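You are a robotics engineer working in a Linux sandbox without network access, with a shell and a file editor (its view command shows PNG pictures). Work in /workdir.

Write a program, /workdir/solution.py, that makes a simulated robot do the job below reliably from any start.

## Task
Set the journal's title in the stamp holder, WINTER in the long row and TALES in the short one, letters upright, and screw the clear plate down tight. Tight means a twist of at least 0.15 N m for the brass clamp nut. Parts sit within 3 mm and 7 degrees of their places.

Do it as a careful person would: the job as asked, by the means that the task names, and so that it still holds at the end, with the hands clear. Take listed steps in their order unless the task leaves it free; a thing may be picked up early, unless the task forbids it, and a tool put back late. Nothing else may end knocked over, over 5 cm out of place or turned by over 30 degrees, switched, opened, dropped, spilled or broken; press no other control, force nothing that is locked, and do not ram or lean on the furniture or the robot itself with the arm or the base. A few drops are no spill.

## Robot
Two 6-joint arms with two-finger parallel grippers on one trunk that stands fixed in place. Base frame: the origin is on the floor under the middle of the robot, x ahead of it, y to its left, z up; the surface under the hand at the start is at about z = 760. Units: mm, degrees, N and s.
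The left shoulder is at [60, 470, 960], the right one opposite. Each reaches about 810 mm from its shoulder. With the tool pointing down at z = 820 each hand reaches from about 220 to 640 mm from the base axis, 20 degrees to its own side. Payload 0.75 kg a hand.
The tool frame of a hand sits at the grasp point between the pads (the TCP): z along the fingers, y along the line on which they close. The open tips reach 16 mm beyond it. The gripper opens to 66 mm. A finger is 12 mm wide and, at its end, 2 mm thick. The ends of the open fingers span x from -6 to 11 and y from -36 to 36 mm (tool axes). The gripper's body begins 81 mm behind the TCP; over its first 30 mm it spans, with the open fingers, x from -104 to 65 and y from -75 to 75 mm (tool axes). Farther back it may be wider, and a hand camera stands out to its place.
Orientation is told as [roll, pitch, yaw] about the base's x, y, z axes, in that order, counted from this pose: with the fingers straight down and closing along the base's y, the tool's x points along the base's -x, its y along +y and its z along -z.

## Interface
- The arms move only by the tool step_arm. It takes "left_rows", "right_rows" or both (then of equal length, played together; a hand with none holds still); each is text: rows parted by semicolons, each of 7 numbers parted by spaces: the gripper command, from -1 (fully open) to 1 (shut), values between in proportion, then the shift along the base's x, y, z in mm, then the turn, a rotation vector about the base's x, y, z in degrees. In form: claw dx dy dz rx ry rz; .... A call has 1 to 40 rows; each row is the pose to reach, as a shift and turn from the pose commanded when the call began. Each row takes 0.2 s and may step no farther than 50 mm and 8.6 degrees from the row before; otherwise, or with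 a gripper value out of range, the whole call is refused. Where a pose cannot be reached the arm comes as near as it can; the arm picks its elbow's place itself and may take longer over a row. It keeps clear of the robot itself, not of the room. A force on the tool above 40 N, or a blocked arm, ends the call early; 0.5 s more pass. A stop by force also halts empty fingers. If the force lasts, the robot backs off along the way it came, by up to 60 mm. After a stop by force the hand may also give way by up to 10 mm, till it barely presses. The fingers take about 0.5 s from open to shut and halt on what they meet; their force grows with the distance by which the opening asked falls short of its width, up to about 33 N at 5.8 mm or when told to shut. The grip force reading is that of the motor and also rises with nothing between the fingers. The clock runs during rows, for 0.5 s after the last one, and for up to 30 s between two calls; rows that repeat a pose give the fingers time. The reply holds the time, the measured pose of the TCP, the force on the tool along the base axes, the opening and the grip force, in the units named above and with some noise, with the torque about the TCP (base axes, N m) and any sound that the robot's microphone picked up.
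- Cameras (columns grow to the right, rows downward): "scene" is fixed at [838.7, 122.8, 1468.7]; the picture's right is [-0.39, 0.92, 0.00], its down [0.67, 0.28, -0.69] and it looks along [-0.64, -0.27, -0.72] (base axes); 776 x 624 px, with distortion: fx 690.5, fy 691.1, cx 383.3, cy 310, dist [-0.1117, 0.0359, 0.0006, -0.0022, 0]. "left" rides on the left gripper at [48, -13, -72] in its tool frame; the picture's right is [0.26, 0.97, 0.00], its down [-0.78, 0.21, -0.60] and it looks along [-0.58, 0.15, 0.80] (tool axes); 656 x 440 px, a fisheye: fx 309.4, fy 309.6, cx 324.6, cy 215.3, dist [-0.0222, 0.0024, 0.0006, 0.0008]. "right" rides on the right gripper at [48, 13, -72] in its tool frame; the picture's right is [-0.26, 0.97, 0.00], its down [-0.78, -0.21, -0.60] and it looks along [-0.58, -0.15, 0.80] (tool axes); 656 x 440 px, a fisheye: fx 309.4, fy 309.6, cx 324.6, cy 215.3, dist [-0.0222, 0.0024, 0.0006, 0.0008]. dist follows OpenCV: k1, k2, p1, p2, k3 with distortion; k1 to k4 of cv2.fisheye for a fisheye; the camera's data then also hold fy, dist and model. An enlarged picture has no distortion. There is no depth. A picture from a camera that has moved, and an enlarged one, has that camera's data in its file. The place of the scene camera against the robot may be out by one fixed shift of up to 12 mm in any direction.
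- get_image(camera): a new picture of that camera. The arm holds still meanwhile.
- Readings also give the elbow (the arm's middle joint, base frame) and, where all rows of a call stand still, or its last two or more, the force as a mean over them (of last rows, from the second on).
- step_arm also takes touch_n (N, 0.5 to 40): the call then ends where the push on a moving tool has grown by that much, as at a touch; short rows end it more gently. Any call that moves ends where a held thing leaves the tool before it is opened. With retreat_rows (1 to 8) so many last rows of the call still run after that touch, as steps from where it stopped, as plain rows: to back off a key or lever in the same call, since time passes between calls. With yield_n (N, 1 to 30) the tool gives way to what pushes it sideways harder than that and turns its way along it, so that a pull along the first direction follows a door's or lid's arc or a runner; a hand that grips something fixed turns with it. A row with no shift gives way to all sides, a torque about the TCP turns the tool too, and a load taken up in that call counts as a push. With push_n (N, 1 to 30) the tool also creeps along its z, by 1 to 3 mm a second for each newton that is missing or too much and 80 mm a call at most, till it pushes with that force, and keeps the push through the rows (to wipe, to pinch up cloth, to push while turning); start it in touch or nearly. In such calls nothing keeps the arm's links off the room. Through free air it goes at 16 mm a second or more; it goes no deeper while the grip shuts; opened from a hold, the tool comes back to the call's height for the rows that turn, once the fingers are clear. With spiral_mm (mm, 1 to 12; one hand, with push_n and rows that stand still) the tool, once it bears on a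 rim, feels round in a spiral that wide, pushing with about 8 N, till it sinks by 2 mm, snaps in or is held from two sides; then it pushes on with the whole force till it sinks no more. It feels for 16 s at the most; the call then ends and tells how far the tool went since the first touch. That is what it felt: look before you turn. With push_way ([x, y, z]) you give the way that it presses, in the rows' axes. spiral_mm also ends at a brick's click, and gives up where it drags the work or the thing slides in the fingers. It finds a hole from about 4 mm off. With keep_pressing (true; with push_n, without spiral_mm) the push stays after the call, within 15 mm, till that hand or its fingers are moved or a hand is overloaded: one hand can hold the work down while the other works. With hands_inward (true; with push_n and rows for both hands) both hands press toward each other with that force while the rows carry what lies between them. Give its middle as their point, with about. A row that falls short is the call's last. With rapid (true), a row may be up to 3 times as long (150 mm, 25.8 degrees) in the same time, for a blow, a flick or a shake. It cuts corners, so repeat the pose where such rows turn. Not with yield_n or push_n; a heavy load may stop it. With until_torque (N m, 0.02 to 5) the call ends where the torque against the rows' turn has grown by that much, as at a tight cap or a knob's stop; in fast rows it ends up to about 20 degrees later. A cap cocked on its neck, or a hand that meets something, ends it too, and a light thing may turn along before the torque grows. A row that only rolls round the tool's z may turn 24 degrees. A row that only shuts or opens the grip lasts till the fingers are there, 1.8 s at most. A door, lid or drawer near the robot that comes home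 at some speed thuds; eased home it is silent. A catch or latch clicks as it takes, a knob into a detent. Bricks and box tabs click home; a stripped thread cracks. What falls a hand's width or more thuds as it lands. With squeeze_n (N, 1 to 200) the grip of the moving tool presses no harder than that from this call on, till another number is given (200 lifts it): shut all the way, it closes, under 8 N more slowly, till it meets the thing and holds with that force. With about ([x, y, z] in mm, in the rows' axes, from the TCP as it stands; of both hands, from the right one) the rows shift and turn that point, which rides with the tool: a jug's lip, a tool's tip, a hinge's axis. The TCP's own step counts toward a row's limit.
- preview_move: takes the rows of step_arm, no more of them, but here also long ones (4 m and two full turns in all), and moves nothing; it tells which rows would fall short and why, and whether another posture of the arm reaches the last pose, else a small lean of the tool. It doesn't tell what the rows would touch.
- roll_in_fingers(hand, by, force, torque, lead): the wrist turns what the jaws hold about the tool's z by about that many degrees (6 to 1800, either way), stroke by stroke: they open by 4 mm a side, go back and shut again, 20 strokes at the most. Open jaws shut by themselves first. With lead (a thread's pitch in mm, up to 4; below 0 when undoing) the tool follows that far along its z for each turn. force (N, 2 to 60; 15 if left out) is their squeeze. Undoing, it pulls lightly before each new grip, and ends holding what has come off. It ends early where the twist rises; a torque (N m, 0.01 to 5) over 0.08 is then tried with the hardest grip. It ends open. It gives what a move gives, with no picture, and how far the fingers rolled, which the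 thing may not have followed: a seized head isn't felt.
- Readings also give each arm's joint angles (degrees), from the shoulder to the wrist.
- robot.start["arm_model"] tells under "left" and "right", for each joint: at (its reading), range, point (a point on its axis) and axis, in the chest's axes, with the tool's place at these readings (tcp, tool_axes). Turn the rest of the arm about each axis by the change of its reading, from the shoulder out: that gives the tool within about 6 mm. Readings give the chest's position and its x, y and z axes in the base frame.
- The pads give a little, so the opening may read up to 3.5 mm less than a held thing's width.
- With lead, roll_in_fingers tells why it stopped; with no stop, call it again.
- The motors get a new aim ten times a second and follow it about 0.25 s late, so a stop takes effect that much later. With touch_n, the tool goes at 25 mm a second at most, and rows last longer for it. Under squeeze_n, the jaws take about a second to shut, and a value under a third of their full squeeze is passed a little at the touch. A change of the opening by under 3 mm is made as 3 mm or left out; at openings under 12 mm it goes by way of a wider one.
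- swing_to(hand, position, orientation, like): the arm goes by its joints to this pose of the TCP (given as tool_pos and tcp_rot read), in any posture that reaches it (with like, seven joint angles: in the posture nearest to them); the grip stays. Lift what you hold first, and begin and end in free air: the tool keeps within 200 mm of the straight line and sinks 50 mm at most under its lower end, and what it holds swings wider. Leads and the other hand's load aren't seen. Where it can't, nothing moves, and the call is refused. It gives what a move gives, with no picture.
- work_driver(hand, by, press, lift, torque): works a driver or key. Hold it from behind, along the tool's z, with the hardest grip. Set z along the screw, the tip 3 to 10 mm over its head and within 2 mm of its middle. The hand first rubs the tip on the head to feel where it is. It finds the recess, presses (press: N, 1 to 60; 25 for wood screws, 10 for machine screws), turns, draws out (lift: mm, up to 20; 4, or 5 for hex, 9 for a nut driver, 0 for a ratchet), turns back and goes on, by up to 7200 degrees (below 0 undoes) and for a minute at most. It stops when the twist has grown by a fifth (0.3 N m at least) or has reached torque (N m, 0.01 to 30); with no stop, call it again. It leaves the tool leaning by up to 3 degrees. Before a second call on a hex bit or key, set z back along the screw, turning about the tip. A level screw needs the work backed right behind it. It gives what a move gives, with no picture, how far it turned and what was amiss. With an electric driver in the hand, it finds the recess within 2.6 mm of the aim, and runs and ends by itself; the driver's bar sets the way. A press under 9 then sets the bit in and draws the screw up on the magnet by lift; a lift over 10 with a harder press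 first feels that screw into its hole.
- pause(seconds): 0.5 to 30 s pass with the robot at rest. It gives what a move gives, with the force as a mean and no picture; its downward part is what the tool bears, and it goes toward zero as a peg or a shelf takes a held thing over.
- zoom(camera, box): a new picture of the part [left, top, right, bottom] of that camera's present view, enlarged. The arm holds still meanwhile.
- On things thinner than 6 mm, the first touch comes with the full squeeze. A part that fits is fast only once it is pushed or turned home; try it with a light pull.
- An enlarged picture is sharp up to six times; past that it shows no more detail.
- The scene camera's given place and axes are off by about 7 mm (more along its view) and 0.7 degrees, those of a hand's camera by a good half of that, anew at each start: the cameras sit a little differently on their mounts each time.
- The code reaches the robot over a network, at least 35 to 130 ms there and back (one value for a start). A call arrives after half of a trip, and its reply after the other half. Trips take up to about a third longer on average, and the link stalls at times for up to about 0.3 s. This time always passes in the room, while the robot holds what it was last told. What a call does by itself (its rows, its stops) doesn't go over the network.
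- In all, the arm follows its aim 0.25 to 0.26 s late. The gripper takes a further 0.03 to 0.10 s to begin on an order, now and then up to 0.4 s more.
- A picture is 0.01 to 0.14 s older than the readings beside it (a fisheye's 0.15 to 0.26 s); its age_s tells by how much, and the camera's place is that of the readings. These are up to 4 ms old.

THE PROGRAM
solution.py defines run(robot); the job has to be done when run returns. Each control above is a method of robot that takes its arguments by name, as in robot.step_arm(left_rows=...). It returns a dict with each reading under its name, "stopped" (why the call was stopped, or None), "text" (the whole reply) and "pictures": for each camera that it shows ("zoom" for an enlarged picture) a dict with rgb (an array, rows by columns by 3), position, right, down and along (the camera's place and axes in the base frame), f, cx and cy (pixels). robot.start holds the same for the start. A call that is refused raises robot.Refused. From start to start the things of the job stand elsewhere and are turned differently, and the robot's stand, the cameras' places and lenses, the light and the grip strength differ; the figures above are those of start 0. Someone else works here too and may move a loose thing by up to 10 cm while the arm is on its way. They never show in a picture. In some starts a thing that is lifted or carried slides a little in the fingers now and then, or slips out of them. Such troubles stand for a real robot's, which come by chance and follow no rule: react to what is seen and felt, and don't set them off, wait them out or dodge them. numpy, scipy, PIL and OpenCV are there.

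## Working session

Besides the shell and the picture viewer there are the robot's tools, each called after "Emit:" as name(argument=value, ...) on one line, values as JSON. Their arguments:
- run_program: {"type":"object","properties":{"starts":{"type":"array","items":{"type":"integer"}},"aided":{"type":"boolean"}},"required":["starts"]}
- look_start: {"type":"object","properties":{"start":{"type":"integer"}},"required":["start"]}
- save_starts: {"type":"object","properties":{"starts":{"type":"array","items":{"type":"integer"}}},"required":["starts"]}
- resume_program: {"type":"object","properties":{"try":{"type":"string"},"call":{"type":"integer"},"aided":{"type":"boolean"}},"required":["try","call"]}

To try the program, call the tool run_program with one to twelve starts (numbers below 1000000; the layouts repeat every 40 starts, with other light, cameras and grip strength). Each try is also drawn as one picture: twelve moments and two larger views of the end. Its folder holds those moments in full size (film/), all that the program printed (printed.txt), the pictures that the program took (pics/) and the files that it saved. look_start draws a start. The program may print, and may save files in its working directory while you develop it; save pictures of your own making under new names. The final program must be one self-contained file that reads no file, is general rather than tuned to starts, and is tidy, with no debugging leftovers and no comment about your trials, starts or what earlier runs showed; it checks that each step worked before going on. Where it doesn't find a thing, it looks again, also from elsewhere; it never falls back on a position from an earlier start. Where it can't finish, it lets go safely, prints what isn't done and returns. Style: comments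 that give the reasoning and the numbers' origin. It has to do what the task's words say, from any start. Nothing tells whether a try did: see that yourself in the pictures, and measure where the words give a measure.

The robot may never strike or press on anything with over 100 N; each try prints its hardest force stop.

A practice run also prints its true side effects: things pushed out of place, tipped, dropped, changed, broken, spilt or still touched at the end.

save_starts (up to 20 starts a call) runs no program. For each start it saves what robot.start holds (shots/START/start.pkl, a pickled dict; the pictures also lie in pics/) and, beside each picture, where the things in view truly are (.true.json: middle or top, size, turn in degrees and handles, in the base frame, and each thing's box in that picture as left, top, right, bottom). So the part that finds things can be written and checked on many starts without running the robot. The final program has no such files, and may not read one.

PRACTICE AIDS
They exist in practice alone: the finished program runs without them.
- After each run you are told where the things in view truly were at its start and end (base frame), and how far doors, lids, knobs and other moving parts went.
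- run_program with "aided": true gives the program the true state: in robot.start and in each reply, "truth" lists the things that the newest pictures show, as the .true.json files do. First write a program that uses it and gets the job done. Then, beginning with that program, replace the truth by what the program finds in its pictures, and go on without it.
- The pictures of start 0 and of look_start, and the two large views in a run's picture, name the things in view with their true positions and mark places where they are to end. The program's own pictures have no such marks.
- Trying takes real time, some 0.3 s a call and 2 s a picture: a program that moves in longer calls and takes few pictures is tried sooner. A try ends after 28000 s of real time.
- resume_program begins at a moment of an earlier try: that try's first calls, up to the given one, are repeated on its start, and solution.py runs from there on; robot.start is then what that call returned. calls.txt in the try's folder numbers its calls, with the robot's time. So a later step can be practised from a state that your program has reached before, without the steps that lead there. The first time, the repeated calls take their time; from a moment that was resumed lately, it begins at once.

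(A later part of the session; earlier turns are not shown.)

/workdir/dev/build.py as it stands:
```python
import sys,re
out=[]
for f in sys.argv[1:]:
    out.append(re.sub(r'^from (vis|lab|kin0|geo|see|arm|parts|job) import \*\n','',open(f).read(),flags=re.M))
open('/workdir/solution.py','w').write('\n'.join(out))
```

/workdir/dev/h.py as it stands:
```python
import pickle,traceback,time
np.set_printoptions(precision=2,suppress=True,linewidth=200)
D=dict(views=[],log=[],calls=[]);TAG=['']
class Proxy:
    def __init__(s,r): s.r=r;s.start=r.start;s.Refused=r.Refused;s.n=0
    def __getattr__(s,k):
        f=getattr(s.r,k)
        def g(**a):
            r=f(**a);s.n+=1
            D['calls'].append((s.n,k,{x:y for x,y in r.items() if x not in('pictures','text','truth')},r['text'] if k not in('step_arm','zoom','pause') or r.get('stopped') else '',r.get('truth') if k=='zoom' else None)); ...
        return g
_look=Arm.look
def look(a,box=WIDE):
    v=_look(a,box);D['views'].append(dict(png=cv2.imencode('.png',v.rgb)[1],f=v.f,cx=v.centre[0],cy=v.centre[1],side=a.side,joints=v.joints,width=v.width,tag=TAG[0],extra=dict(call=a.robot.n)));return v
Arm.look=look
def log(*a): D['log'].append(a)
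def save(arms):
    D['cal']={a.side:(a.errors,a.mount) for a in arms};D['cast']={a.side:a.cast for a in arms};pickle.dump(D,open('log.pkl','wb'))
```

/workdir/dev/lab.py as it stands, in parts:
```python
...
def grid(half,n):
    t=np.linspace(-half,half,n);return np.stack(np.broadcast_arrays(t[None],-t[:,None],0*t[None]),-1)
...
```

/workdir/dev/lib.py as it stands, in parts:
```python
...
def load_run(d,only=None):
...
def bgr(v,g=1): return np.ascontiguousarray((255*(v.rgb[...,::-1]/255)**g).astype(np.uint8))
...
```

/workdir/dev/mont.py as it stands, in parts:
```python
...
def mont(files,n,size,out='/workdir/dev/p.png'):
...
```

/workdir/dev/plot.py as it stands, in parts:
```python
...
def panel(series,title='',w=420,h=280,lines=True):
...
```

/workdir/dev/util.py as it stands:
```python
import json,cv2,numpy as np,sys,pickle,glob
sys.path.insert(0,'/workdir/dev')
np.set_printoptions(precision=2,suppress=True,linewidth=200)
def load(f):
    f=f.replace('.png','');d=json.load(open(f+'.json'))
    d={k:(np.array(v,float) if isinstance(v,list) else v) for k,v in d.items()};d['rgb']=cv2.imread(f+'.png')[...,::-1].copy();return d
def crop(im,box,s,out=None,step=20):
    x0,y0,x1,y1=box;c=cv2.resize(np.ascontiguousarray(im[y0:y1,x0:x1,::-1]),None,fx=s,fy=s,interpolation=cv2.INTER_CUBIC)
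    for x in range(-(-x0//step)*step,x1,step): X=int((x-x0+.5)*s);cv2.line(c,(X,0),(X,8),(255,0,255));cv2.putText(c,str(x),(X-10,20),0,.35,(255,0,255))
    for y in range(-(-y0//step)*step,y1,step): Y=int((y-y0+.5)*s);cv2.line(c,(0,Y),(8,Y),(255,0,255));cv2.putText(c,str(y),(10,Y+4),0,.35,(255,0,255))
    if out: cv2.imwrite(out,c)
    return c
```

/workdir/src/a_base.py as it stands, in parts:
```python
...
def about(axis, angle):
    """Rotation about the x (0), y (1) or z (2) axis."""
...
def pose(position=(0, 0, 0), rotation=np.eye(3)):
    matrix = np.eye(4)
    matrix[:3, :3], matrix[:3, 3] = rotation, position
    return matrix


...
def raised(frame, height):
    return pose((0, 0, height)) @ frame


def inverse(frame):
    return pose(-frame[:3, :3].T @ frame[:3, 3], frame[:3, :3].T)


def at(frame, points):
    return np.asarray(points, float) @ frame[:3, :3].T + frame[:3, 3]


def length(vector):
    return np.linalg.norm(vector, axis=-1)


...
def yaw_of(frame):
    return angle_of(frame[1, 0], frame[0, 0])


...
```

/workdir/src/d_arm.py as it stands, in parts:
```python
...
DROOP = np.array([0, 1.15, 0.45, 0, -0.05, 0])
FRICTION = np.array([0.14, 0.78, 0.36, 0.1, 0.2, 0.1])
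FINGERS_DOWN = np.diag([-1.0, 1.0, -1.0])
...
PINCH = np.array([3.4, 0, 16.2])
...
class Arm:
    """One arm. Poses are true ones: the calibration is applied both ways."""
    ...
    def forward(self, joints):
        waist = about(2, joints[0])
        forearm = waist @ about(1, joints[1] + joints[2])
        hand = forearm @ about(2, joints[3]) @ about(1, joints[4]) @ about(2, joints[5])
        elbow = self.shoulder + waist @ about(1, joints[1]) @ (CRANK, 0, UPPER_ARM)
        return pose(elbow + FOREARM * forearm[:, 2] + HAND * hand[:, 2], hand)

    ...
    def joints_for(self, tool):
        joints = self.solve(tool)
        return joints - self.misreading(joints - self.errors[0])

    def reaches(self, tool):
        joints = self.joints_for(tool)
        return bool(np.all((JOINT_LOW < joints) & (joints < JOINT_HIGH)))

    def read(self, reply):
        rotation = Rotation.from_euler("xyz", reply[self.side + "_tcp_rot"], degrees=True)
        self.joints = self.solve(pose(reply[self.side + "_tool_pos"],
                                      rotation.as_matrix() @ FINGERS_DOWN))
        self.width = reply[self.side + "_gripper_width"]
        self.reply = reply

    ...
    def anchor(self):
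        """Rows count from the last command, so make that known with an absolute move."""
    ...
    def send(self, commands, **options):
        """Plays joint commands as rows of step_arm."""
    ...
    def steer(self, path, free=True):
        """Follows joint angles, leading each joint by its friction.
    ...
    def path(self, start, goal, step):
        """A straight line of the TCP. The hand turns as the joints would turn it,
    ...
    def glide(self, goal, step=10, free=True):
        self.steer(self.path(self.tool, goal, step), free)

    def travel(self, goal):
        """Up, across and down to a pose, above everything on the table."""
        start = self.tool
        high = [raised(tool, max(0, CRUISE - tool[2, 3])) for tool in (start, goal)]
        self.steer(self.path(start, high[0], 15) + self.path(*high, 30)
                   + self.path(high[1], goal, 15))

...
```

```bash
cd /workdir; python3 - <<'E'
import sys; sys.path.insert(0,'dev')
from lib import *
for s in (3,4):
    D,A,V=load_run(f'011_start{s}',lambda i,p:False);print('==',s)
    for l in D['log']:
        if l[0]=='found': print([(k,T[:3,3].round(),round(yaw_of(T))) for k,T in l[1]])
        elif l[0]=='hover': print('hover',l[1],l[2][:3,3],(inverse(l[2])@l[3])[:3,3],round(l[4],2),round(l[5],2))
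        elif l[0]=='holder': print(l[1][:3,3],yaw_of(l[1]),l[2])
        elif l[0]=='stood': print(l[1][:3,3],[(k,T[:3,3]) for k,T,_ in l[2]])
        else: print(*l)
E
```

```text
== 3
cal 0.21204281359524657
[ 440.21 -243.71  760.2 ] -90.69999999999999 0.1046162926039868
[('L', array([459., -43., 802.]), 141), ('T', array([449.,  -1., 802.]), 19), ('E', array([470.,  49., 802.]), -73), ('E', array([478.,  58., 802.]), -73), ('A', array([419.,  49., 808.]), -90), ('D', array([419.,  15., 808.]), -90), ('S', array([327.,  16., 808.]), -90), ('O', array([373., -52., 808.]), -91), ('P', array([372., -86., 808.]), -91), ('H', array([418., -86., 808.]), -91)]
hover I [373.12  49.46 808.  ] [-0.59  1.03 -3.62] 1.0 0.98
pre [  0.25   0.17 -17.61]
grip 12.9 32.7 [ -0.83   0.46 -17.88]
insert I [array([-0.22,  0.5 , 19.83]), array([-1.84,  2.89, 17.74]), [-2.0, -1.8, 9.6], array([-7.35,  2.68, 13.56]), [-12.1, -6.8, 23.7]]
placed I [-1.59  2.38  9.34] [-0.2  -0.    0.11] 0.4090244770050049
hover N [500.43 -52.33 802.  ] [-0.06 -0.38 -2.55] 1.0 0.98
pre [ -0.36  -0.02 -17.8 ]
grip 12.9 32.5 [  0.21   0.17 -17.8 ]
insert N [array([ 1.81,  0.46, 29.28]), array([-1.01,  2.33, 22.86]), [-0.4, -0.7, 25.1], array([-2.99,  2.65,  8.57]), [0.7, 0.4, 24.9]]
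placed N [-0.22  0.47 -0.08] [-0.01 -0.   -1.67] -0.03816138580441475
hover T [326.18 -51.74 808.  ] [ 1.7  0.2 -2.7] 0.99 0.95
pre [  0.22  -0.5  -15.06]
grip 12.9 33.2 [  0.36  -0.37 -15.37]
insert T [array([ 0.47,  0.36, 13.8 ]), array([ 0.05, -0.4 , 13.91]), [8.2, -1.7, -1.7], array([2.41, 1.21, 4.83]), [-2.5, -3.8, 20.0]]
placed T [-1.15 -1.4   1.19] [-0.05 -0.01 -4.68] 0.10522875934839249
hover E [418.63 -18.76 808.  ] [ 1.52  0.03 -3.14] 0.9 0.95
pre [ -0.44  -0.9  -20.09]
grip 12.9 33.1 [ -0.86  -0.69 -19.89]
insert E [array([-0.15,  0.36, 16.57]), array([-0.5 ,  0.85, 16.27]), [-5.7, -12.5, 12.5], array([-2.06,  2.97, 15.26]), [-10.9, -16.4, 32.6]]
placed E [-0.39 -0.1   0.32] [ 0.   -0.06  0.29] 0.0
hover R [327.47  49.76 808.  ] [ 0.9   0.06 -4.31] 0.98 0.0
pre [  1.64   3.05 -30.02]
grip 12.9 33.1 [  0.83   1.06 -30.57]
insert R [array([-0.7 ,  0.42, 17.23]), array([-0.25, -0.21, 14.04]), [1.5, 0.2, 3.9], array([0.37, 0.76, 8.09]), [-10.8, -5.4, 23.8]]
placed R [ 0.55 -0.8   0.48] [0.   0.02 0.93] -0.07557499408721924
hover E [470.31  49.1  802.  ] [ 0.31 -0.01 -4.57] 0.26 0.15
pre [  0.47   0.23 -12.7 ]
grip 0.0 25.9 [ -0.95  -0.39 -14.05]
set [0.65 0.02 0.66]
[265. 110. 802.] []
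== 4
cal 0.15549394576564368
[ 446.09 -241.6   760.6 ] -90.09999999999998 0.10436119492407199
[('I', array([453.,  47., 802.]), -18), ('E', array([507., -25., 802.]), 79), ('A', array([423.,  52., 808.]), -90), ('D', array([423.,  18., 808.]), -90), ('L', array([377.,  18., 808.]), -90), ('O', array([377., -50., 808.]), 90), ('T', array([331., -16., 808.]), -90), ('S', array([331.,  18., 808.]), -90), ('P', array([377., -84., 808.]), -90), ('H', array([423., -84., 808.]), -90)]
hover W [330.48 -83.96 808.  ] [ 0.38 -0.54 -0.92] 0.31 0.13
pre [  0.12   0.65 -13.33]
grip 12.7 32.8 [  0.75   0.85 -14.64]
insert W [array([-0.64, -0.2 , 19.65]), array([-1.51,  0.79, 15.  ]), [1.2, 0.0, 4.5], array([-0.98,  0.11,  1.21]), [0.8, 0.6, 4.1]]
placed W [ 0.8  -0.02 -0.22] [-0.    0.07  0.07] 0.9431071877479553
hover N [376.69 -16.26 808.  ] [ 2.07 -0.25 -1.18] 1.0 0.97
pre [  0.44  -0.05 -15.81]
grip 12.7 33.0 [  0.02  -0.48 -16.62]
insert N [array([ 0.02, -0.04, 20.64]), array([ 0.23, -0.68, 15.86]), [2.0, 0.6, 3.0], array([ 1.13, -0.09,  1.69]), [1.2, 0.9, 3.6]]
placed N [ 0.91 -0.49 -0.32] [ 0.04  0.12 -0.34] 0.9694970846176147
hover T [330.58 -50.12 808.  ] [ 1.55 -0.9  -0.8 ] 0.52 0.49
pre [ -0.22  -0.63 -12.44]
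grip 12.9 33.1 [ -0.04  -0.49 -13.34]
insert T [array([-0.16, -0.04, 20.6 ]), array([-0.49,  0.23, 14.7 ]), [0.1, 0.4, 3.5], array([-0.57,  0.02,  1.24]), [1.0, 0.2, 4.0]]
placed T [ 0.81 -0.76 -0.41] [-0.04  0.17  0.05] 0.9824574589729309
hover E [422.84 -50.32 808.  ] [ 1.56 -0.7  -1.15] 0.66 0.61
pre [  0.15   0.5  -13.91]
grip 12.7 33.0 [  0.38   0.38 -14.73]
insert E [array([-0.39,  0.27, 20.84]), array([-0.73,  0.64, 16.15]), [0.8, 0.4, 2.7], array([-0.21,  0.35,  1.79]), [0.8, 0.8, 2.9]]
placed E [ 0.8   0.01 -0.19] [-0.08  0.21 -0.03] 0.9644511342048645
hover R [330.92  52.13 808.  ] [-0.44 -1.53 -1.15] 0.32 -0.03
pre [  0.68   0.1  -15.97]
grip 12.7 32.8 [  0.89  -0.09 -16.28]
insert R [array([ 0.46, -0.24, 21.66]), array([-0.22,  0.03, 16.18]), [-1.0, 0.0, 5.6], array([-2.64,  0.14,  2.06]), [2.3, 0.7, 3.5]]
placed R [ 0.32 -0.35 -0.48] [-0.08  0.07 -0.84] 0.9613988995552063
hover I [453.2  46.6 802. ] [-0.2   0.02 -3.35] 1.0 0.98
pre [ -0.26   0.1  -13.71]
grip 12.9 33.2 [ -0.51   0.15 -14.03]
set [ 0.13 -0.12 -0.08]
[265. 110. 802.] [('I', array([264.79, 110.09, 800.8 ]))]
```

View /workdir/runs/011_start3/film.png

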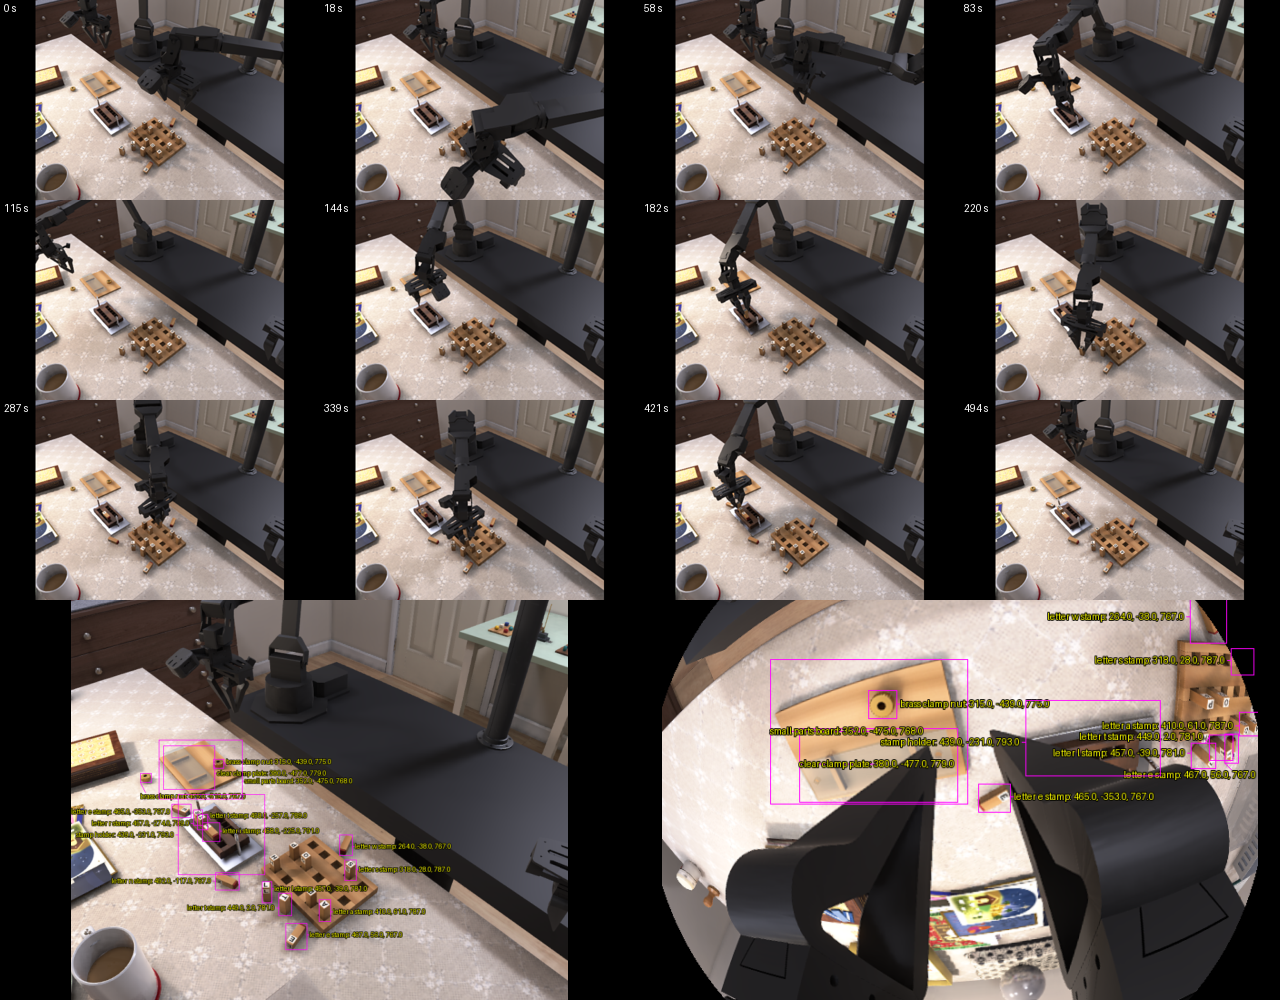

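```bash
cd /workdir; python3 - <<'E'
import sys; sys.path.insert(0,'dev')
from lib import *
D,A,V=load_run('011_start3');R=A['right']
hv=[v for v in V if v.tag=='hover'];n0=hv[0].extra['call']
for n,k,r,t,_ in D['calls'][n0-3:n0+75]:
    if k!='step_arm': continue
    R.read(r);print(n,round(r['time']),at(R.tool,PINCH).round(1),R.joints,r['right_ft_force'],r['right_gripper_width'])
fs=[]
for s in(4,3):
  D,A,V=load_run(f'011_start{s}')
  i=[v.index for v in V if v.tag=='hover'][1 if s==4 else 0]
  for j in (0,1,2,3,5,6): cv2.imwrite(f'/tmp/i{s}{j}.png',bgr(V[i+j]));fs.append(f'/tmp/i{s}{j}.png')
mont(fs,4,330)
E
```

```text
63 158 [371.   50.4 828.9] [ 57.25  49.26  55.08   7.8   62.77 147.9 ] [1.2, 2.3, 3.5] 24.1
66 162 [374.   48.5 790.6] [ 56.84  51.99  57.45   8.5   57.52 146.92] [0.7, 2.0, 2.6] 24.1
67 163 [373.2  48.5 786.7] [ 56.84  52.48  57.22   8.69  57.58 146.78] [-1.3, -3.5, 1.5] 24.1
68 165 [374.3  49.8 786.8] [ 56.88  52.55  57.13   8.55  57.17 147.  ] [-0.9, -1.6, 1.5] 24.1
71 168 [374.6  50.9 786.5] [ 56.84  52.65  57.05   8.81  56.94 146.62] [1.3, 2.8, 1.6] 12.9
74 171 [374.   49.7 805.7] [ 56.86  51.25  55.84   8.4   60.15 147.47] [3.3, 6.0, -4.0] 12.9
75 173 [373.3  48.4 859.3] [ 56.89  48.51  50.45   7.58  69.21 149.17] [0.2, 1.6, -4.1] 12.9
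78 178 [ 461.3 -217.3  838.1] [ 26.98  26.53  95.07  15.58  51.41 111.75] [0.9, 0.0, 2.5] 12.9
81 182 [ 458.8 -217.7  813.5] [ 27.04  28.79  96.71  16.58  47.81 110.05] [1.0, 1.2, 3.4] 12.9
82 183 [ 455.6 -218.2  811.6] [ 27.06  29.03  96.66  16.67  48.59 109.87] [-5.1, -3.1, 1.0] 12.9
83 184 [ 458.2 -217.3  811.6] [ 27.1   29.    96.77  16.7   47.65 109.86] [1.2, -0.5, 1.9] 12.9
84 186 [ 457.6 -217.7  810.4] [ 27.11  29.16  96.72  16.57  47.8  109.94] [-5.9, -2.6, 0.6] 12.9
85 187 [ 457.3 -218.6  809.5] [ 27.06  29.29  96.64  16.44  48.05 109.87] [-7.0, -3.5, 0.9] 12.9
86 189 [ 458.  -217.6  810.2] [ 27.09  29.35  96.4   16.5   48.15 109.99] [-5.1, -4.1, 2.0] 12.9
89 191 [ 461.2 -215.9  808.1] [ 27.11  29.65  96.47  16.86  46.88 109.69] [-2.0, -1.8, 9.6] 12.9
90 193 [ 460.9 -210.8  803.9] [ 27.41  30.16  96.74  18.13  45.54 108.66] [-12.1, -6.8, 23.7] 12.9
93 196 [ 459.5 -214.4  789.6] [ 27.29  31.89  96.7   17.66  45.   108.69] [-1.2, -0.6, 3.1] 21.8
94 198 [ 461.7 -214.   822.3] [ 27.32  28.59  95.    16.01  49.73 110.99] [0.9, 1.0, -5.0] 21.8
97 208 [ 485.1 -113.7  867.2] [ 40.73  36.62  70.26   0.84  61.04 -61.72] [-8.2, -7.9, -0.7] 24.8
98 213 [500.6 -50.7 824.9] [  46.46   47.91   58.6    -6.56   58.08 -154.63] [2.3, 0.6, 4.0] 24.8
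101 217 [499.8 -50.9 786.3] [  46.41   51.03   60.23   -6.51   53.55 -155.04] [1.0, 2.1, 2.3] 24.8
102 218 [499.3 -54.4 781.5] [  46.42   51.25   60.68   -7.26   53.47 -154.32] [0.6, 0.8, 0.8] 24.8
103 220 [499.8 -53.4 781.5] [  46.41   51.21   60.82   -7.12   52.98 -154.31] [-4.5, -4.1, 1.6] 24.8
104 221 [500.2 -52.9 781.6] [  46.42   51.29   60.67   -7.17   52.96 -154.27] [-4.0, -4.6, 2.0] 24.8
107 224 [500.7 -52.4 781.7] [  46.4    51.33   60.62   -7.11   52.84 -154.33] [-3.2, -2.2, 1.9] 12.9
110 228 [498.4 -54.1 804.2] [  46.43   49.48   59.5    -6.8    56.77 -154.87] [1.1, 0.4, -4.5] 12.9
111 230 [496.2 -55.4 864.5] [  46.43   45.17   55.74   -6.18   65.17 -156.06] [0.9, 0.8, -5.2] 12.9
114 237 [ 461.2 -233.5  835.8] [ 37.56  36.24  78.22 -13.74  74.08 -44.03] [-0.4, 0.5, 2.6] 12.9
117 240 [ 461.7 -233.6  820.3] [ 37.54  37.11  79.82 -13.97  70.93 -43.59] [3.2, 4.0, 13.8] 12.9
118 242 [ 461.  -234.7  820.5] [ 37.52  36.84  80.29 -14.09  70.68 -43.14] [-1.3, 0.3, 13.9] 12.9
119 243 [ 460.7 -235.3  820.4] [ 37.5   36.82  80.37 -14.15  70.72 -43.03] [-1.6, -0.2, 19.8] 12.9
120 245 [ 461.2 -235.2  820.3] [ 37.44  36.94  80.15 -14.06  70.84 -43.53] [0.4, 0.6, 21.2] 12.9
121 246 [ 460.4 -235.5  820.3] [ 37.45  36.94  80.16 -14.01  71.04 -43.25] [2.6, 1.6, 17.1] 12.9
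122 248 [ 459.4 -236.2  820.1] [ 37.43  37.    80.15 -13.93  71.35 -43.3 ] [1.0, -0.4, 16.2] 12.9
123 249 [ 459.3 -236.6  819.9] [ 37.31  37.13  79.95 -13.7   71.62 -43.41] [-0.1, -1.9, 16.9] 12.9
124 251 [ 458.9 -237.2  819.8] [ 37.29  37.12  80.   -13.71  71.73 -43.03] [6.6, 3.0, 17.7] 12.9
125 252 [ 458.9 -237.5  819.7] [ 37.06  37.12  79.96 -13.26  71.75 -43.19] [-2.7, -4.0, 19.4] 12.9
128 255 [ 460.6 -234.9  813.3] [ 37.12  37.71  80.11 -13.19  70.33 -42.97] [-0.4, -0.7, 25.1] 12.9
129 258 [ 460.7 -233.   799. ] [ 37.35  39.05  80.66 -13.46  68.16 -42.05] [0.7, 0.4, 24.9] 12.9
132 260 [ 452.5 -231.3  786.9] [ 37.86  40.12  81.37 -12.88  67.69 -42.48] [-1.2, 1.6, 14.3] 22.1
133 262 [ 449.8 -233.3  815. ] [ 37.44  37.24  80.62 -11.62  71.82 -43.36] [2.6, 1.1, -5.1] 21.8
136 272 [323.2 -55.3 819.8] [ 58.28  35.68  80.89  -0.55  63.51 152.33] [0.9, 0.9, 3.0] 24.8
137 273 [322.9 -55.9 818.7] [ 58.3   35.71  81.06  -0.6   63.39 152.37] [0.4, 1.2, 2.8] 24.8
140 277 [323.2 -55.2 787.3] [ 58.34  38.62  82.46  -0.68  58.74 152.69] [1.2, 1.7, 4.0] 24.8
```

View /workdir/dev/p.png

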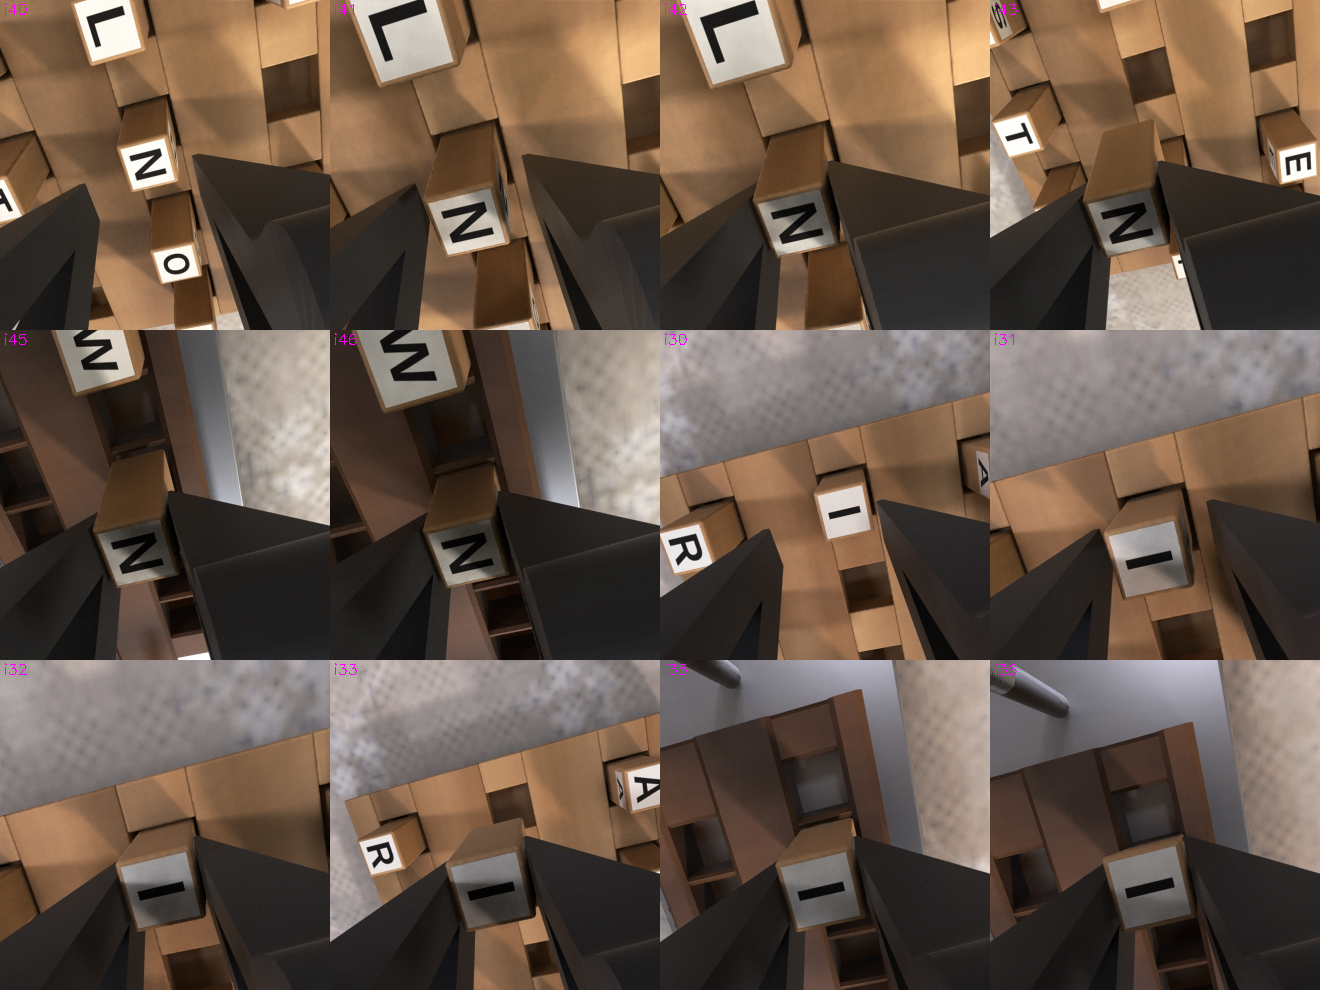

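```bash
cd /workdir; cat dev/t_arm.py | head -40; cat dev/plot.py; grep -n "step\|def \|for " dev/e1.py | head -40; ls runs; python3 -c "
import pickle;D=pickle.load(open('runs/009_start0/log.pkl','rb'));print(D.keys(),[(k,len(v)) for k,v in D.items()])"
```

```text
from util import *;from vis import *;from base import Kin,rpy
from scipy.optimize import least_squares
hold=pickle.load(open('hold.pkl','rb'));D={}
for s,k,f,T,H in hold:
    if s not in D:
        S=pickle.load(open(f'../shots/{s}/start.pkl','rb'));M=inv(pose(S['right_tool_pos'],rpy(S['right_tcp_rot'])))@View(S['pictures']['right']).read
        D[s]=dict(kin=Kin(S,'right'),obs=[],M=M,q0=np.array(S['right_joint angles'])[[0,1,3,4,5,6]]);print(s,'mount',M[:3,3],turn_of(M[:3,:3]))
    d=D[s];tool=View(load(f)).read@inv(d['M'])
    d['obs'].append((d['kin'].ik(tool[:3,3],tool[:3,:3],d['q0']),d['M'],T,H))
pickle.dump(D,open('arm.pkl','wb'))
print(S['arm_model']['right'])
def frames(kin,q):
    R=np.eye(3);t=np.zeros(3);A=[];P=[]
    for i in range(6):
        A.append(R@kin.ax[i]);P.append(R@kin.pt[i]+t);Ri=turn(kin.ax[i]*(q[i]-kin.at[i]));t=R@(kin.pt[i]-Ri@kin.pt[i])+t;R=R@Ri
    return np.array(A),np.array(P),R@kin.p0+t
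def res(x,d,sc):
    out=[]
    for q,M,T,H in d['obs']:
        C=pose(*d['kin'].fk(q+x[:6]))@M@pose(x[6:9],turn(x[9:12]));T=T.copy();T[:3,3]=at(T,(0,0,24))*sc
        E=C@T;out.append(np.r_[E[:3,3]-H[:3,3]-(0,0,24),turn_of(E[:3,:3]@H[:3,:3].T)])
    return np.array(out)
for sc in (1,.98):
  for s,d in D.items():
    r=least_squares(lambda x:np.r_[(res(x,d,sc)*[1,1,1,2,2,2]).ravel(),x[:6]/3,x[6:9]/3,x[9:]/.4],np.zeros(12),loss='soft_l1')
    print(sc,s,r.x,'rms',np.sqrt((res(r.x,d,sc)**2).mean(0)))
    if s==0 and sc<1:print(np.c_[res(r.x,d,sc),[o[0] for o in d['obs']]])
import numpy as np,cv2
COL=[(255,0,0),(0,160,0),(0,0,255),(200,0,200),(0,150,200),(0,0,0),(150,150,0),(100,100,100)]
def panel(series,title='',w=420,h=280,lines=True):
    im=np.full((h,w,3),255,np.uint8)
    X=np.concatenate([s[0] for s in series]);Y=np.concatenate([s[1] for s in series])
    x0,x1,y0,y1=X.min(),X.max()+1e-9,Y.min(),Y.max()+1e-9
    f=lambda x,y:(int(45+(x-x0)/(x1-x0)*(w-55)),int(h-20-(y-y0)/(y1-y0)*(h-40)))
    for v in np.linspace(y0,y1,5): cv2.line(im,f(x0,v),f(x1,v),(225,225,225));cv2.putText(im,'%.2f'%v,(0,f(x0,v)[1]),0,.4,(0,0,0))
    for v in np.linspace(x0,x1,5): cv2.putText(im,'%.1f'%v,(f(v,y0)[0]-20,h-4),0,.4,(0,0,0))
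    for k,(x,y) in enumerate(series):
        p=[f(a,b) for a,b in zip(x,y)]
        for i,q in enumerate(p):
            cv2.circle(im,q,2,COL[k%8],-1)
            if i and lines: cv2.line(im,p[i-1],q,COL[k%8],1,16)
    cv2.putText(im,title,(50,14),0,.5,(0,0,0));return im
def grid(ims,n):
    ims=list(ims)
    while len(ims)%n: ims.append(ims[0]*0)
    return np.vstack([np.hstack(ims[i:i+n]) for i in range(0,len(ims),n)])
2:def run(robot):
6:    pickle.dump(dict(log=log,pics=pics,start={k:v for k,v in robot.start.items() if k!='pictures'},cams={k:{a:b for a,b in v.items() if a!='rgb'} for k,v in robot.start['pictures'].items()}),open('log.pkl','wb'))
7:def go(robot,log,pics):
9:    tr=robot.start['truth'];pl=[t for t in tr if 'plate' in t['name']][0]
11:    def shot(arm,box,tag):
14:    def view(arm,P,z,roll,pitch,yaw,box,tag):
20:    for dx,dy,z,r,p,y in ((0,0,120,0,0,0),(0,0,120,0,0,90),(0,0,60,0,0,90),(0,0,90,0,0,-90),(0,0,90,0,-30,0),(0,0,90,35,0,90),(0,0,100,25,-25,-90),(0,0,100,-25,0,90),(0,0,100,0,25,0),(0,0,90,25,-25,170),(0,0,100,20,-35,30),(0,0,100,-15,-30,-30),(0,0,100,30,10,60)):
23:    for w in (66,40,26,14):
28:    for step,n in ((.15,20),(-.15,26),(.5,8),(-.5,8)):
29:        for i in range(n): a.to(a.cmd+step*np.array([1,1,1,1,1,1]),'stair',hold=0)
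31:    for z,r,p,y in ((130,0,0,0),(100,0,0,-90),(100,0,0,90),(60,0,0,-90),(90,0,-30,0),(90,-35,0,-90),(100,-25,-25,90),(100,25,0,-90),(100,0,25,0),(90,-25,-25,-170),(100,-20,-35,-30),(100,15,-30,30),(100,-30,10,-60)):
34:    for w in (66,40,26,14):
002_start1
004_start0
005_start0
006_start0
006_start1
006_start2
007_start0
008_start0
008_start1
008_start10
008_start21
008_start3
008_start7
009_start0
009_start1
009_start10
009_start21
009_start3
009_start7
010_start0
010_start10
010_start11
010_start28
010_start3
010_start30
011_start3
011_start4
dict_keys(['log', 'pics', 'start', 'cams']) [('log', 101), ('pics', 29), ('start', 23), ('cams', 3)]
```

```bash
cd /workdir; cat > dev/e4.py <<'E'
def run(robot):
    D['start']={k:v for k,v in robot.start.items() if k!='pictures'};robot=Proxy(robot);arms=[Arm(robot,s) for s in('left','right')]
    try: go(robot,arms)
    except Exception: print(traceback.format_exc()[-500:])
    save(arms)
def park(a): a.travel(pose((300,np.sign(a.shoulder[1])*360,960),FINGERS_DOWN))
def go(robot,arms):
    L,R=arms;rng=np.random.default_rng(int(robot.start['right_tool_pos'][0]*10))
    st=Arm.steer;Arm.steer=lambda a,p,free=True:st(a,p,False)
    for a in arms: a.anchor();park(a)
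    def rec(tag,*x): log(tag,R.command.copy(),R.joints.copy(),R.sense.copy(),np.array(R.reply['right_ft_force']),*x)
    for k in range(36):
        while 1:
            G=pose((rng.uniform(250,500),rng.uniform(-450,80),870),about(2,rng.choice([90,-90,rng.uniform(0,360)]))@about(1,rng.choice([0,0,20,-20]))@FINGERS_DOWN)
            if R.reaches(G) and R.reaches(raised(G,45)): break
        q=R.joints_for(G);R.travel(raised(G,40));rec('travel',R.joints_for(raised(G,40)))
        sp=(1,2.5,6)[k%3];R.steer(R.path(R.tool,raised(G,12),6)+R.path(raised(G,12),G,sp));rec('down',q,sp)
        if k%2: R.send([R.joints-DROOP]*2);rec('relax',q)
        else: R.send([R.command]*2);rec('hold',q)
        R.send([R.command]*5);rec('hold2',q,k%2)
        for j in range(3):
            d=np.zeros(6);d[3:5]=rng.uniform(-.6,.6,2);q0=R.joints;c=R.command.copy();m=(k//2+j)%3;s=np.sign(d[3:5]);F=np.array([.15,.2]);end=(q0+d-DROOP)[3:5]+s*F
            def w(x): y=c.copy();y[3:5]=x;return y
            if m==0: R.send([w(end)]*2)
            if m==1: R.send([w(end-s*a) for a in(.6,1.2,1.2,.9,.6,.3,0,0)])
            if m==2: R.send([w(end-s*F+a) for a in(.7,-.6,.5,-.42,.36,-.3,.25,-.2,.15,-.1,0,0)])
            rec('wrist',q0,d,m)
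        q0=R.joints;c=R.command.copy();d=rng.uniform(.3,1.);c[1]=q0[1]-DROOP[1]+FRICTION[1]+d;R.send([c]*2);rec('shoulder',q0,d)
        R.sense[:]=0;R.glide(raised(G,20),5);rec('up',R.joints_for(raised(G,20)))
        q=R.joints_for(raised(G,10));c=q-DROOP;R.send([c+(FRICTION+.15)*a for a in(-1,-1.8,1.6,-1.45,1.3,-1.2,1.1,-1,.9,-.8,.7,-.6,.4,-.2,0,0)]);rec('dither',q)
E
cd dev; python3 build.py ../src/*.py h.py e4.py
```

```text
(no output)
```

Emit:
run_program(starts=[3,4])

```text
start 3: the program ran to its end; ended at 924 s after 370 calls; force stops 0; side effects: none; picture: runs/012_start3/film.png
truly, at the start (base frame, mm): letter a stamp middle [416.0, 53.0, 787.0], turned -90.0 degrees; letter e stamp middle [416.0, -15.0, 787.0], turned -90.0 degrees; letter e stamp middle [467.0, 56.0, 767.0], turned -72.0 degrees; letter i stamp middle [370.0, 53.0, 787.0], turned -90.0 degrees; letter l stamp middle [457.0, -39.0, 781.0], turned 142.0 degrees; letter n stamp middle [498.0, -48.0, 781.0], turned 28.0 degrees; letter r stamp middle [324.0, 53.0, 787.0], turned -90.0 degrees; letter s stamp middle [324.0, 19.0, 787.0], turned -90.0 degrees; letter t stamp middle [446.0, 3.0, 781.0], turned 20.0 degrees; letter t stamp middle [324.0, -49.0, 787.0], turned -90.0 degrees; letter w stamp middle [264.0, -38.0, 767.0], turned -144.0 degrees; clear clamp plate middle [380.0, -477.0, 779.0], turned -93.0 degrees; brass clamp nut middle [315.0, -439.0, 775.0], turned -93.0 degrees; brass clamp nut middle [475.0, -519.0, 767.0], turned 1.0 degrees; letter d stamp middle [416.0, 19.0, 787.0], turned -90.0 degrees; letter o stamp middle [370.0, -49.0, 787.0], turned -90.0 degrees
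truly, at the end (base frame, mm): letter a stamp middle [416.0, 53.0, 787.0], turned -90.0 degrees; letter e stamp middle [416.0, -15.0, 787.0], turned -90.0 degrees; letter e stamp middle [467.0, 56.0, 767.0], turned -72.0 degrees; letter i stamp middle [370.0, 53.0, 787.0], turned -90.0 degrees; letter l stamp middle [457.0, -39.0, 781.0], turned 142.0 degrees; letter n stamp middle [498.0, -48.0, 781.0], turned 28.0 degrees; letter r stamp middle [324.0, 53.0, 787.0], turned -90.0 degrees; letter s stamp middle [324.0, 19.0, 787.0], turned -90.0 degrees; letter t stamp middle [446.0, 3.0, 781.0], turned 20.0 degrees; letter t stamp middle [324.0, -49.0, 787.0], turned -90.0 degrees; letter w stamp middle [264.0, -38.0, 767.0], turned -144.0 degrees; clear clamp plate middle [380.0, -477.0, 779.0], turned -93.0 degrees; brass clamp nut middle [315.0, -439.0, 775.0], turned -93.0 degrees; brass clamp nut middle [475.0, -519.0, 767.0], turned 1.0 degrees; stamp holder middle [440.0, -240.0, 793.0], turned -90.0 degrees; small parts board middle [352.0, -475.0, 768.0], turned -93.0 degrees

start 4: the program ran to its end; ended at 861 s after 365 calls; force stops 0; side effects: none; picture: runs/012_start4/film.png
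truly, at the start (base frame, mm): letter a stamp middle [416.0, 53.0, 787.0], turned -90.0 degrees; letter e stamp middle [500.0, -23.0, 781.0], turned 79.0 degrees; letter e stamp middle [416.0, -49.0, 787.0], turned -90.0 degrees; letter i stamp middle [446.0, 48.0, 781.0], turned -18.0 degrees; letter l stamp middle [370.0, 19.0, 787.0], turned -90.0 degrees; letter n stamp middle [370.0, -15.0, 787.0], turned -90.0 degrees; letter r stamp middle [324.0, 53.0, 787.0], turned -90.0 degrees; letter s stamp middle [324.0, 19.0, 787.0], turned -90.0 degrees; letter t stamp middle [324.0, -15.0, 787.0], turned -90.0 degrees; letter t stamp middle [324.0, -49.0, 787.0], turned -90.0 degrees; letter w stamp middle [324.0, -83.0, 787.0], turned -90.0 degrees; clear clamp plate middle [388.0, -475.0, 779.0], turned -90.0 degrees; brass clamp nut middle [476.0, -443.0, 767.0], turned 152.0 degrees; brass clamp nut middle [306.0, -471.0, 775.0], turned -111.0 degrees; letter d stamp middle [416.0, 19.0, 787.0], turned -90.0 degrees; letter o stamp middle [370.0, -49.0, 787.0], turned -90.0 degrees
truly, at the end (base frame, mm): letter a stamp middle [416.0, 53.0, 787.0], turned -90.0 degrees; letter e stamp middle [500.0, -23.0, 781.0], turned 79.0 degrees; letter e stamp middle [416.0, -49.0, 787.0], turned -90.0 degrees; letter i stamp middle [446.0, 48.0, 781.0], turned -18.0 degrees; letter l stamp middle [370.0, 19.0, 787.0], turned -90.0 degrees; letter n stamp middle [370.0, -15.0, 787.0], turned -90.0 degrees; letter r stamp middle [324.0, 53.0, 787.0], turned -90.0 degrees; letter s stamp middle [324.0, 19.0, 787.0], turned -90.0 degrees; letter t stamp middle [324.0, -15.0, 787.0], turned -90.0 degrees; letter t stamp middle [324.0, -49.0, 787.0], turned -90.0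 degrees; letter w stamp middle [324.0, -83.0, 787.0], turned -90.0 degrees; clear clamp plate middle [388.0, -475.0, 779.0], turned -90.0 degrees; brass clamp nut middle [476.0, -443.0, 767.0], turned 152.0 degrees; brass clamp nut middle [306.0, -471.0, 775.0], turned -111.0 degrees; letter p stamp middle [370.0, -83.0, 787.0], turned -90.0 degrees; letter o stamp middle [370.0, -49.0, 787.0], turned -90.0 degrees
```

```bash
cd /workdir; cat > dev/t_id.py <<'E'
from lib import *;from plot import *
P=[]
for s in(3,4):
    D,A,V=load_run(f'012_start{s}');R=A['right'];L=D['log'];g=lambda t:[l for l in L if l[0]==t]
    print('==',s)
    for t in('travel','down','up','dither'):
        for sp in((1,2.5,6) if t=='down' else(0,)):
            l=[x for x in g(t) if not sp or x[6]==sp];e=np.array([x[2]-x[5] for x in l]);f=np.array([at(R.forward(x[2]),(0,0,45))-at(R.forward(x[5]),(0,0,45)) for x in l]);w=np.radians([x[2][0] for x in l]);f=np.c_[f[:,0]*np.cos(w)+f[:,1]*np.sin(w),f[:,1]*np.cos(w)-f[:,0]*np.sin(w),f[:,2]]
            print(t,sp,'mean',e.mean(0),'sd',e.std(0),'foot r,t,z',f.mean(0),f.std(0))
    for t in('hold','relax'):
        i=[i for i,l in enumerate(L) if l[0]==t]
        for k in(0,1): e=np.array([L[j+k][2]-L[j+k-1][2] for j in i]);print(t,k,e.mean(0),e.std(0))
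    for m in range(3):
        l=[x for x in g('wrist') if x[7]==m];e=np.array([x[2]-x[5]-x[6] for x in l]);print('wrist',m,e.mean(0),e.std(0))
        if s==3: P.append(panel([(np.array([x[6][j] for x in l]),np.array([(x[2]-x[5])[j] for x in l])) for j in(3,4)],f'wrist {m}',lines=False))
    l=g('shoulder');e=np.array([x[2]-x[5]-np.eye(6)[1]*x[6] for x in l]);print('shoulder',e.mean(0),e.std(0))
    for j in(1,2,4):
        S=[]
        for t in('down','up','dither'):
            l=g(t);x=np.array([length(R.forward(x[2])[:2,3]-120*R.forward(x[2])[:2,2]-R.shoulder[:2]) if j<4 else x[2][4] for x in l]);S.append((x,np.array([(x[2]-x[1])[j] for x in l])))
        P.append(panel(S,f'{s} q-cmd joint {j} down/up/dither',lines=False))
cv2.imwrite('p.png',grid(P,3))
E
cd dev; python3 t_id.py
```

```text
== 3
travel 0 mean [ 0.05 -0.3   0.06 -0.08 -0.05  0.07] sd [0.13 0.38 0.24 0.13 0.18 0.26] foot r,t,z [0.3  0.03 1.37] [1.05 0.99 2.03]
down 1 mean [ 0.02 -0.11  0.02 -0.02 -0.09 -0.05] sd [0.09 0.12 0.21 0.09 0.24 0.16] foot r,t,z [0.6  0.09 0.47] [0.83 0.51 1.11]
down 2.5 mean [ 0.02 -0.13 -0.07 -0.04  0.09 -0.03] sd [0.1  0.15 0.14 0.22 0.18 0.26] foot r,t,z [ 0.38 -0.08  1.08] [0.84 0.74 0.74]
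down 6 mean [-0.03 -0.1  -0.05 -0.09 -0.02 -0.03] sd [0.06 0.17 0.26 0.1  0.23 0.17] foot r,t,z [ 0.63 -0.53  0.72] [0.85 0.52 0.82]
up 0 mean [ 0.05 -0.26 -0.03 -0.15  0.03  0.04] sd [0.09 0.37 0.3  0.14 0.27 0.17] foot r,t,z [ 0.44 -0.17  1.5 ] [0.85 0.73 1.81]
dither 0 mean [ 0.01 -0.33 -0.02 -0.05 -0.02 -0.06] sd [0.11 0.2  0.17 0.11 0.18 0.18] foot r,t,z [ 0.88 -0.19  2.25] [0.97 0.8  1.34]
hold 0 [ 0.    0.01  0.04 -0.   -0.03  0.02] [0.01 0.03 0.05 0.02 0.06 0.03]
hold 1 [ 0.01  0.02  0.04 -0.01 -0.02  0.01] [0.03 0.03 0.05 0.05 0.07 0.07]
relax 0 [ 0.   -0.02  0.02 -0.    0.   -0.04] [0.03 0.08 0.06 0.08 0.1  0.09]
relax 1 [-0.   -0.02 -0.    0.   -0.01 -0.  ] [0.02 0.02 0.05 0.04 0.04 0.04]
wrist 0 [-0.01  0.01 -0.   -0.06  0.01 -0.02] [0.03 0.07 0.06 0.14 0.15 0.15]
wrist 1 [ 0.01  0.04  0.02 -0.05 -0.01  0.01] [0.05 0.11 0.1  0.2  0.19 0.2 ]
wrist 2 [ 0.01  0.04  0.04 -0.03  0.02 -0.02] [0.05 0.1  0.15 0.16 0.12 0.31]
shoulder [-0.   -0.15  0.   -0.   -0.05  0.02] [0.04 0.18 0.06 0.15 0.2  0.15]
== 4
travel 0 mean [-0.   -0.21 -0.14 -0.03  0.1   0.03] sd [0.15 0.4  0.35 0.15 0.25 0.28] foot r,t,z [ 0.71 -0.09  1.64] [1.44 0.88 2.17]
down 1 mean [ 0.02 -0.13 -0.26 -0.03  0.17  0.09] sd [0.06 0.2  0.26 0.15 0.29 0.2 ] foot r,t,z [1.33 0.12 1.75] [0.64 0.52 0.81]
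down 2.5 mean [-0.03 -0.11 -0.27  0.08  0.11 -0.11] sd [0.09 0.2  0.19 0.14 0.18 0.19] foot r,t,z [1.6  0.02 1.86] [0.54 0.69 0.84]
down 6 mean [-0.03 -0.08 -0.22 -0.    0.13 -0.01] sd [0.08 0.18 0.17 0.12 0.17 0.15] foot r,t,z [ 1.09 -0.15  1.32] [0.73 0.41 0.54]
up 0 mean [-0.01 -0.2  -0.11 -0.02  0.17 -0.02] sd [0.07 0.47 0.16 0.15 0.18 0.18] foot r,t,z [ 0.29 -0.12  1.16] [1.07 0.59 2.68]
dither 0 mean [ 0.   -0.36 -0.21 -0.03  0.09  0.01] sd [0.05 0.2  0.12 0.14 0.13 0.17] foot r,t,z [ 1.82 -0.1   3.2 ] [1.01 0.5  1.37]
hold 0 [-0.    0.02  0.04  0.01 -0.02 -0.01] [0.02 0.03 0.05 0.04 0.06 0.04]
hold 1 [ 0.01  0.04  0.06 -0.02 -0.05  0.02] [0.03 0.04 0.14 0.06 0.17 0.06]
relax 0 [ 0.01 -0.   -0.01 -0.01  0.05  0.01] [0.03 0.09 0.07 0.11 0.1  0.07]
relax 1 [-0.   -0.02 -0.01  0.01  0.   -0.01] [0.02 0.04 0.06 0.05 0.07 0.06]
wrist 0 [-0.01  0.01  0.03  0.02  0.1  -0.02] [0.04 0.04 0.08 0.15 0.18 0.14]
wrist 1 [ 0.    0.03 -0.01 -0.05  0.14  0.01] [0.05 0.12 0.16 0.18 0.2  0.22]
wrist 2 [ 0.01  0.    0.05 -0.01  0.12 -0.  ] [0.05 0.07 0.14 0.12 0.11 0.16]
shoulder [-0.   -0.15 -0.01  0.   -0.04 -0.01] [0.04 0.12 0.07 0.17 0.22 0.13]
```

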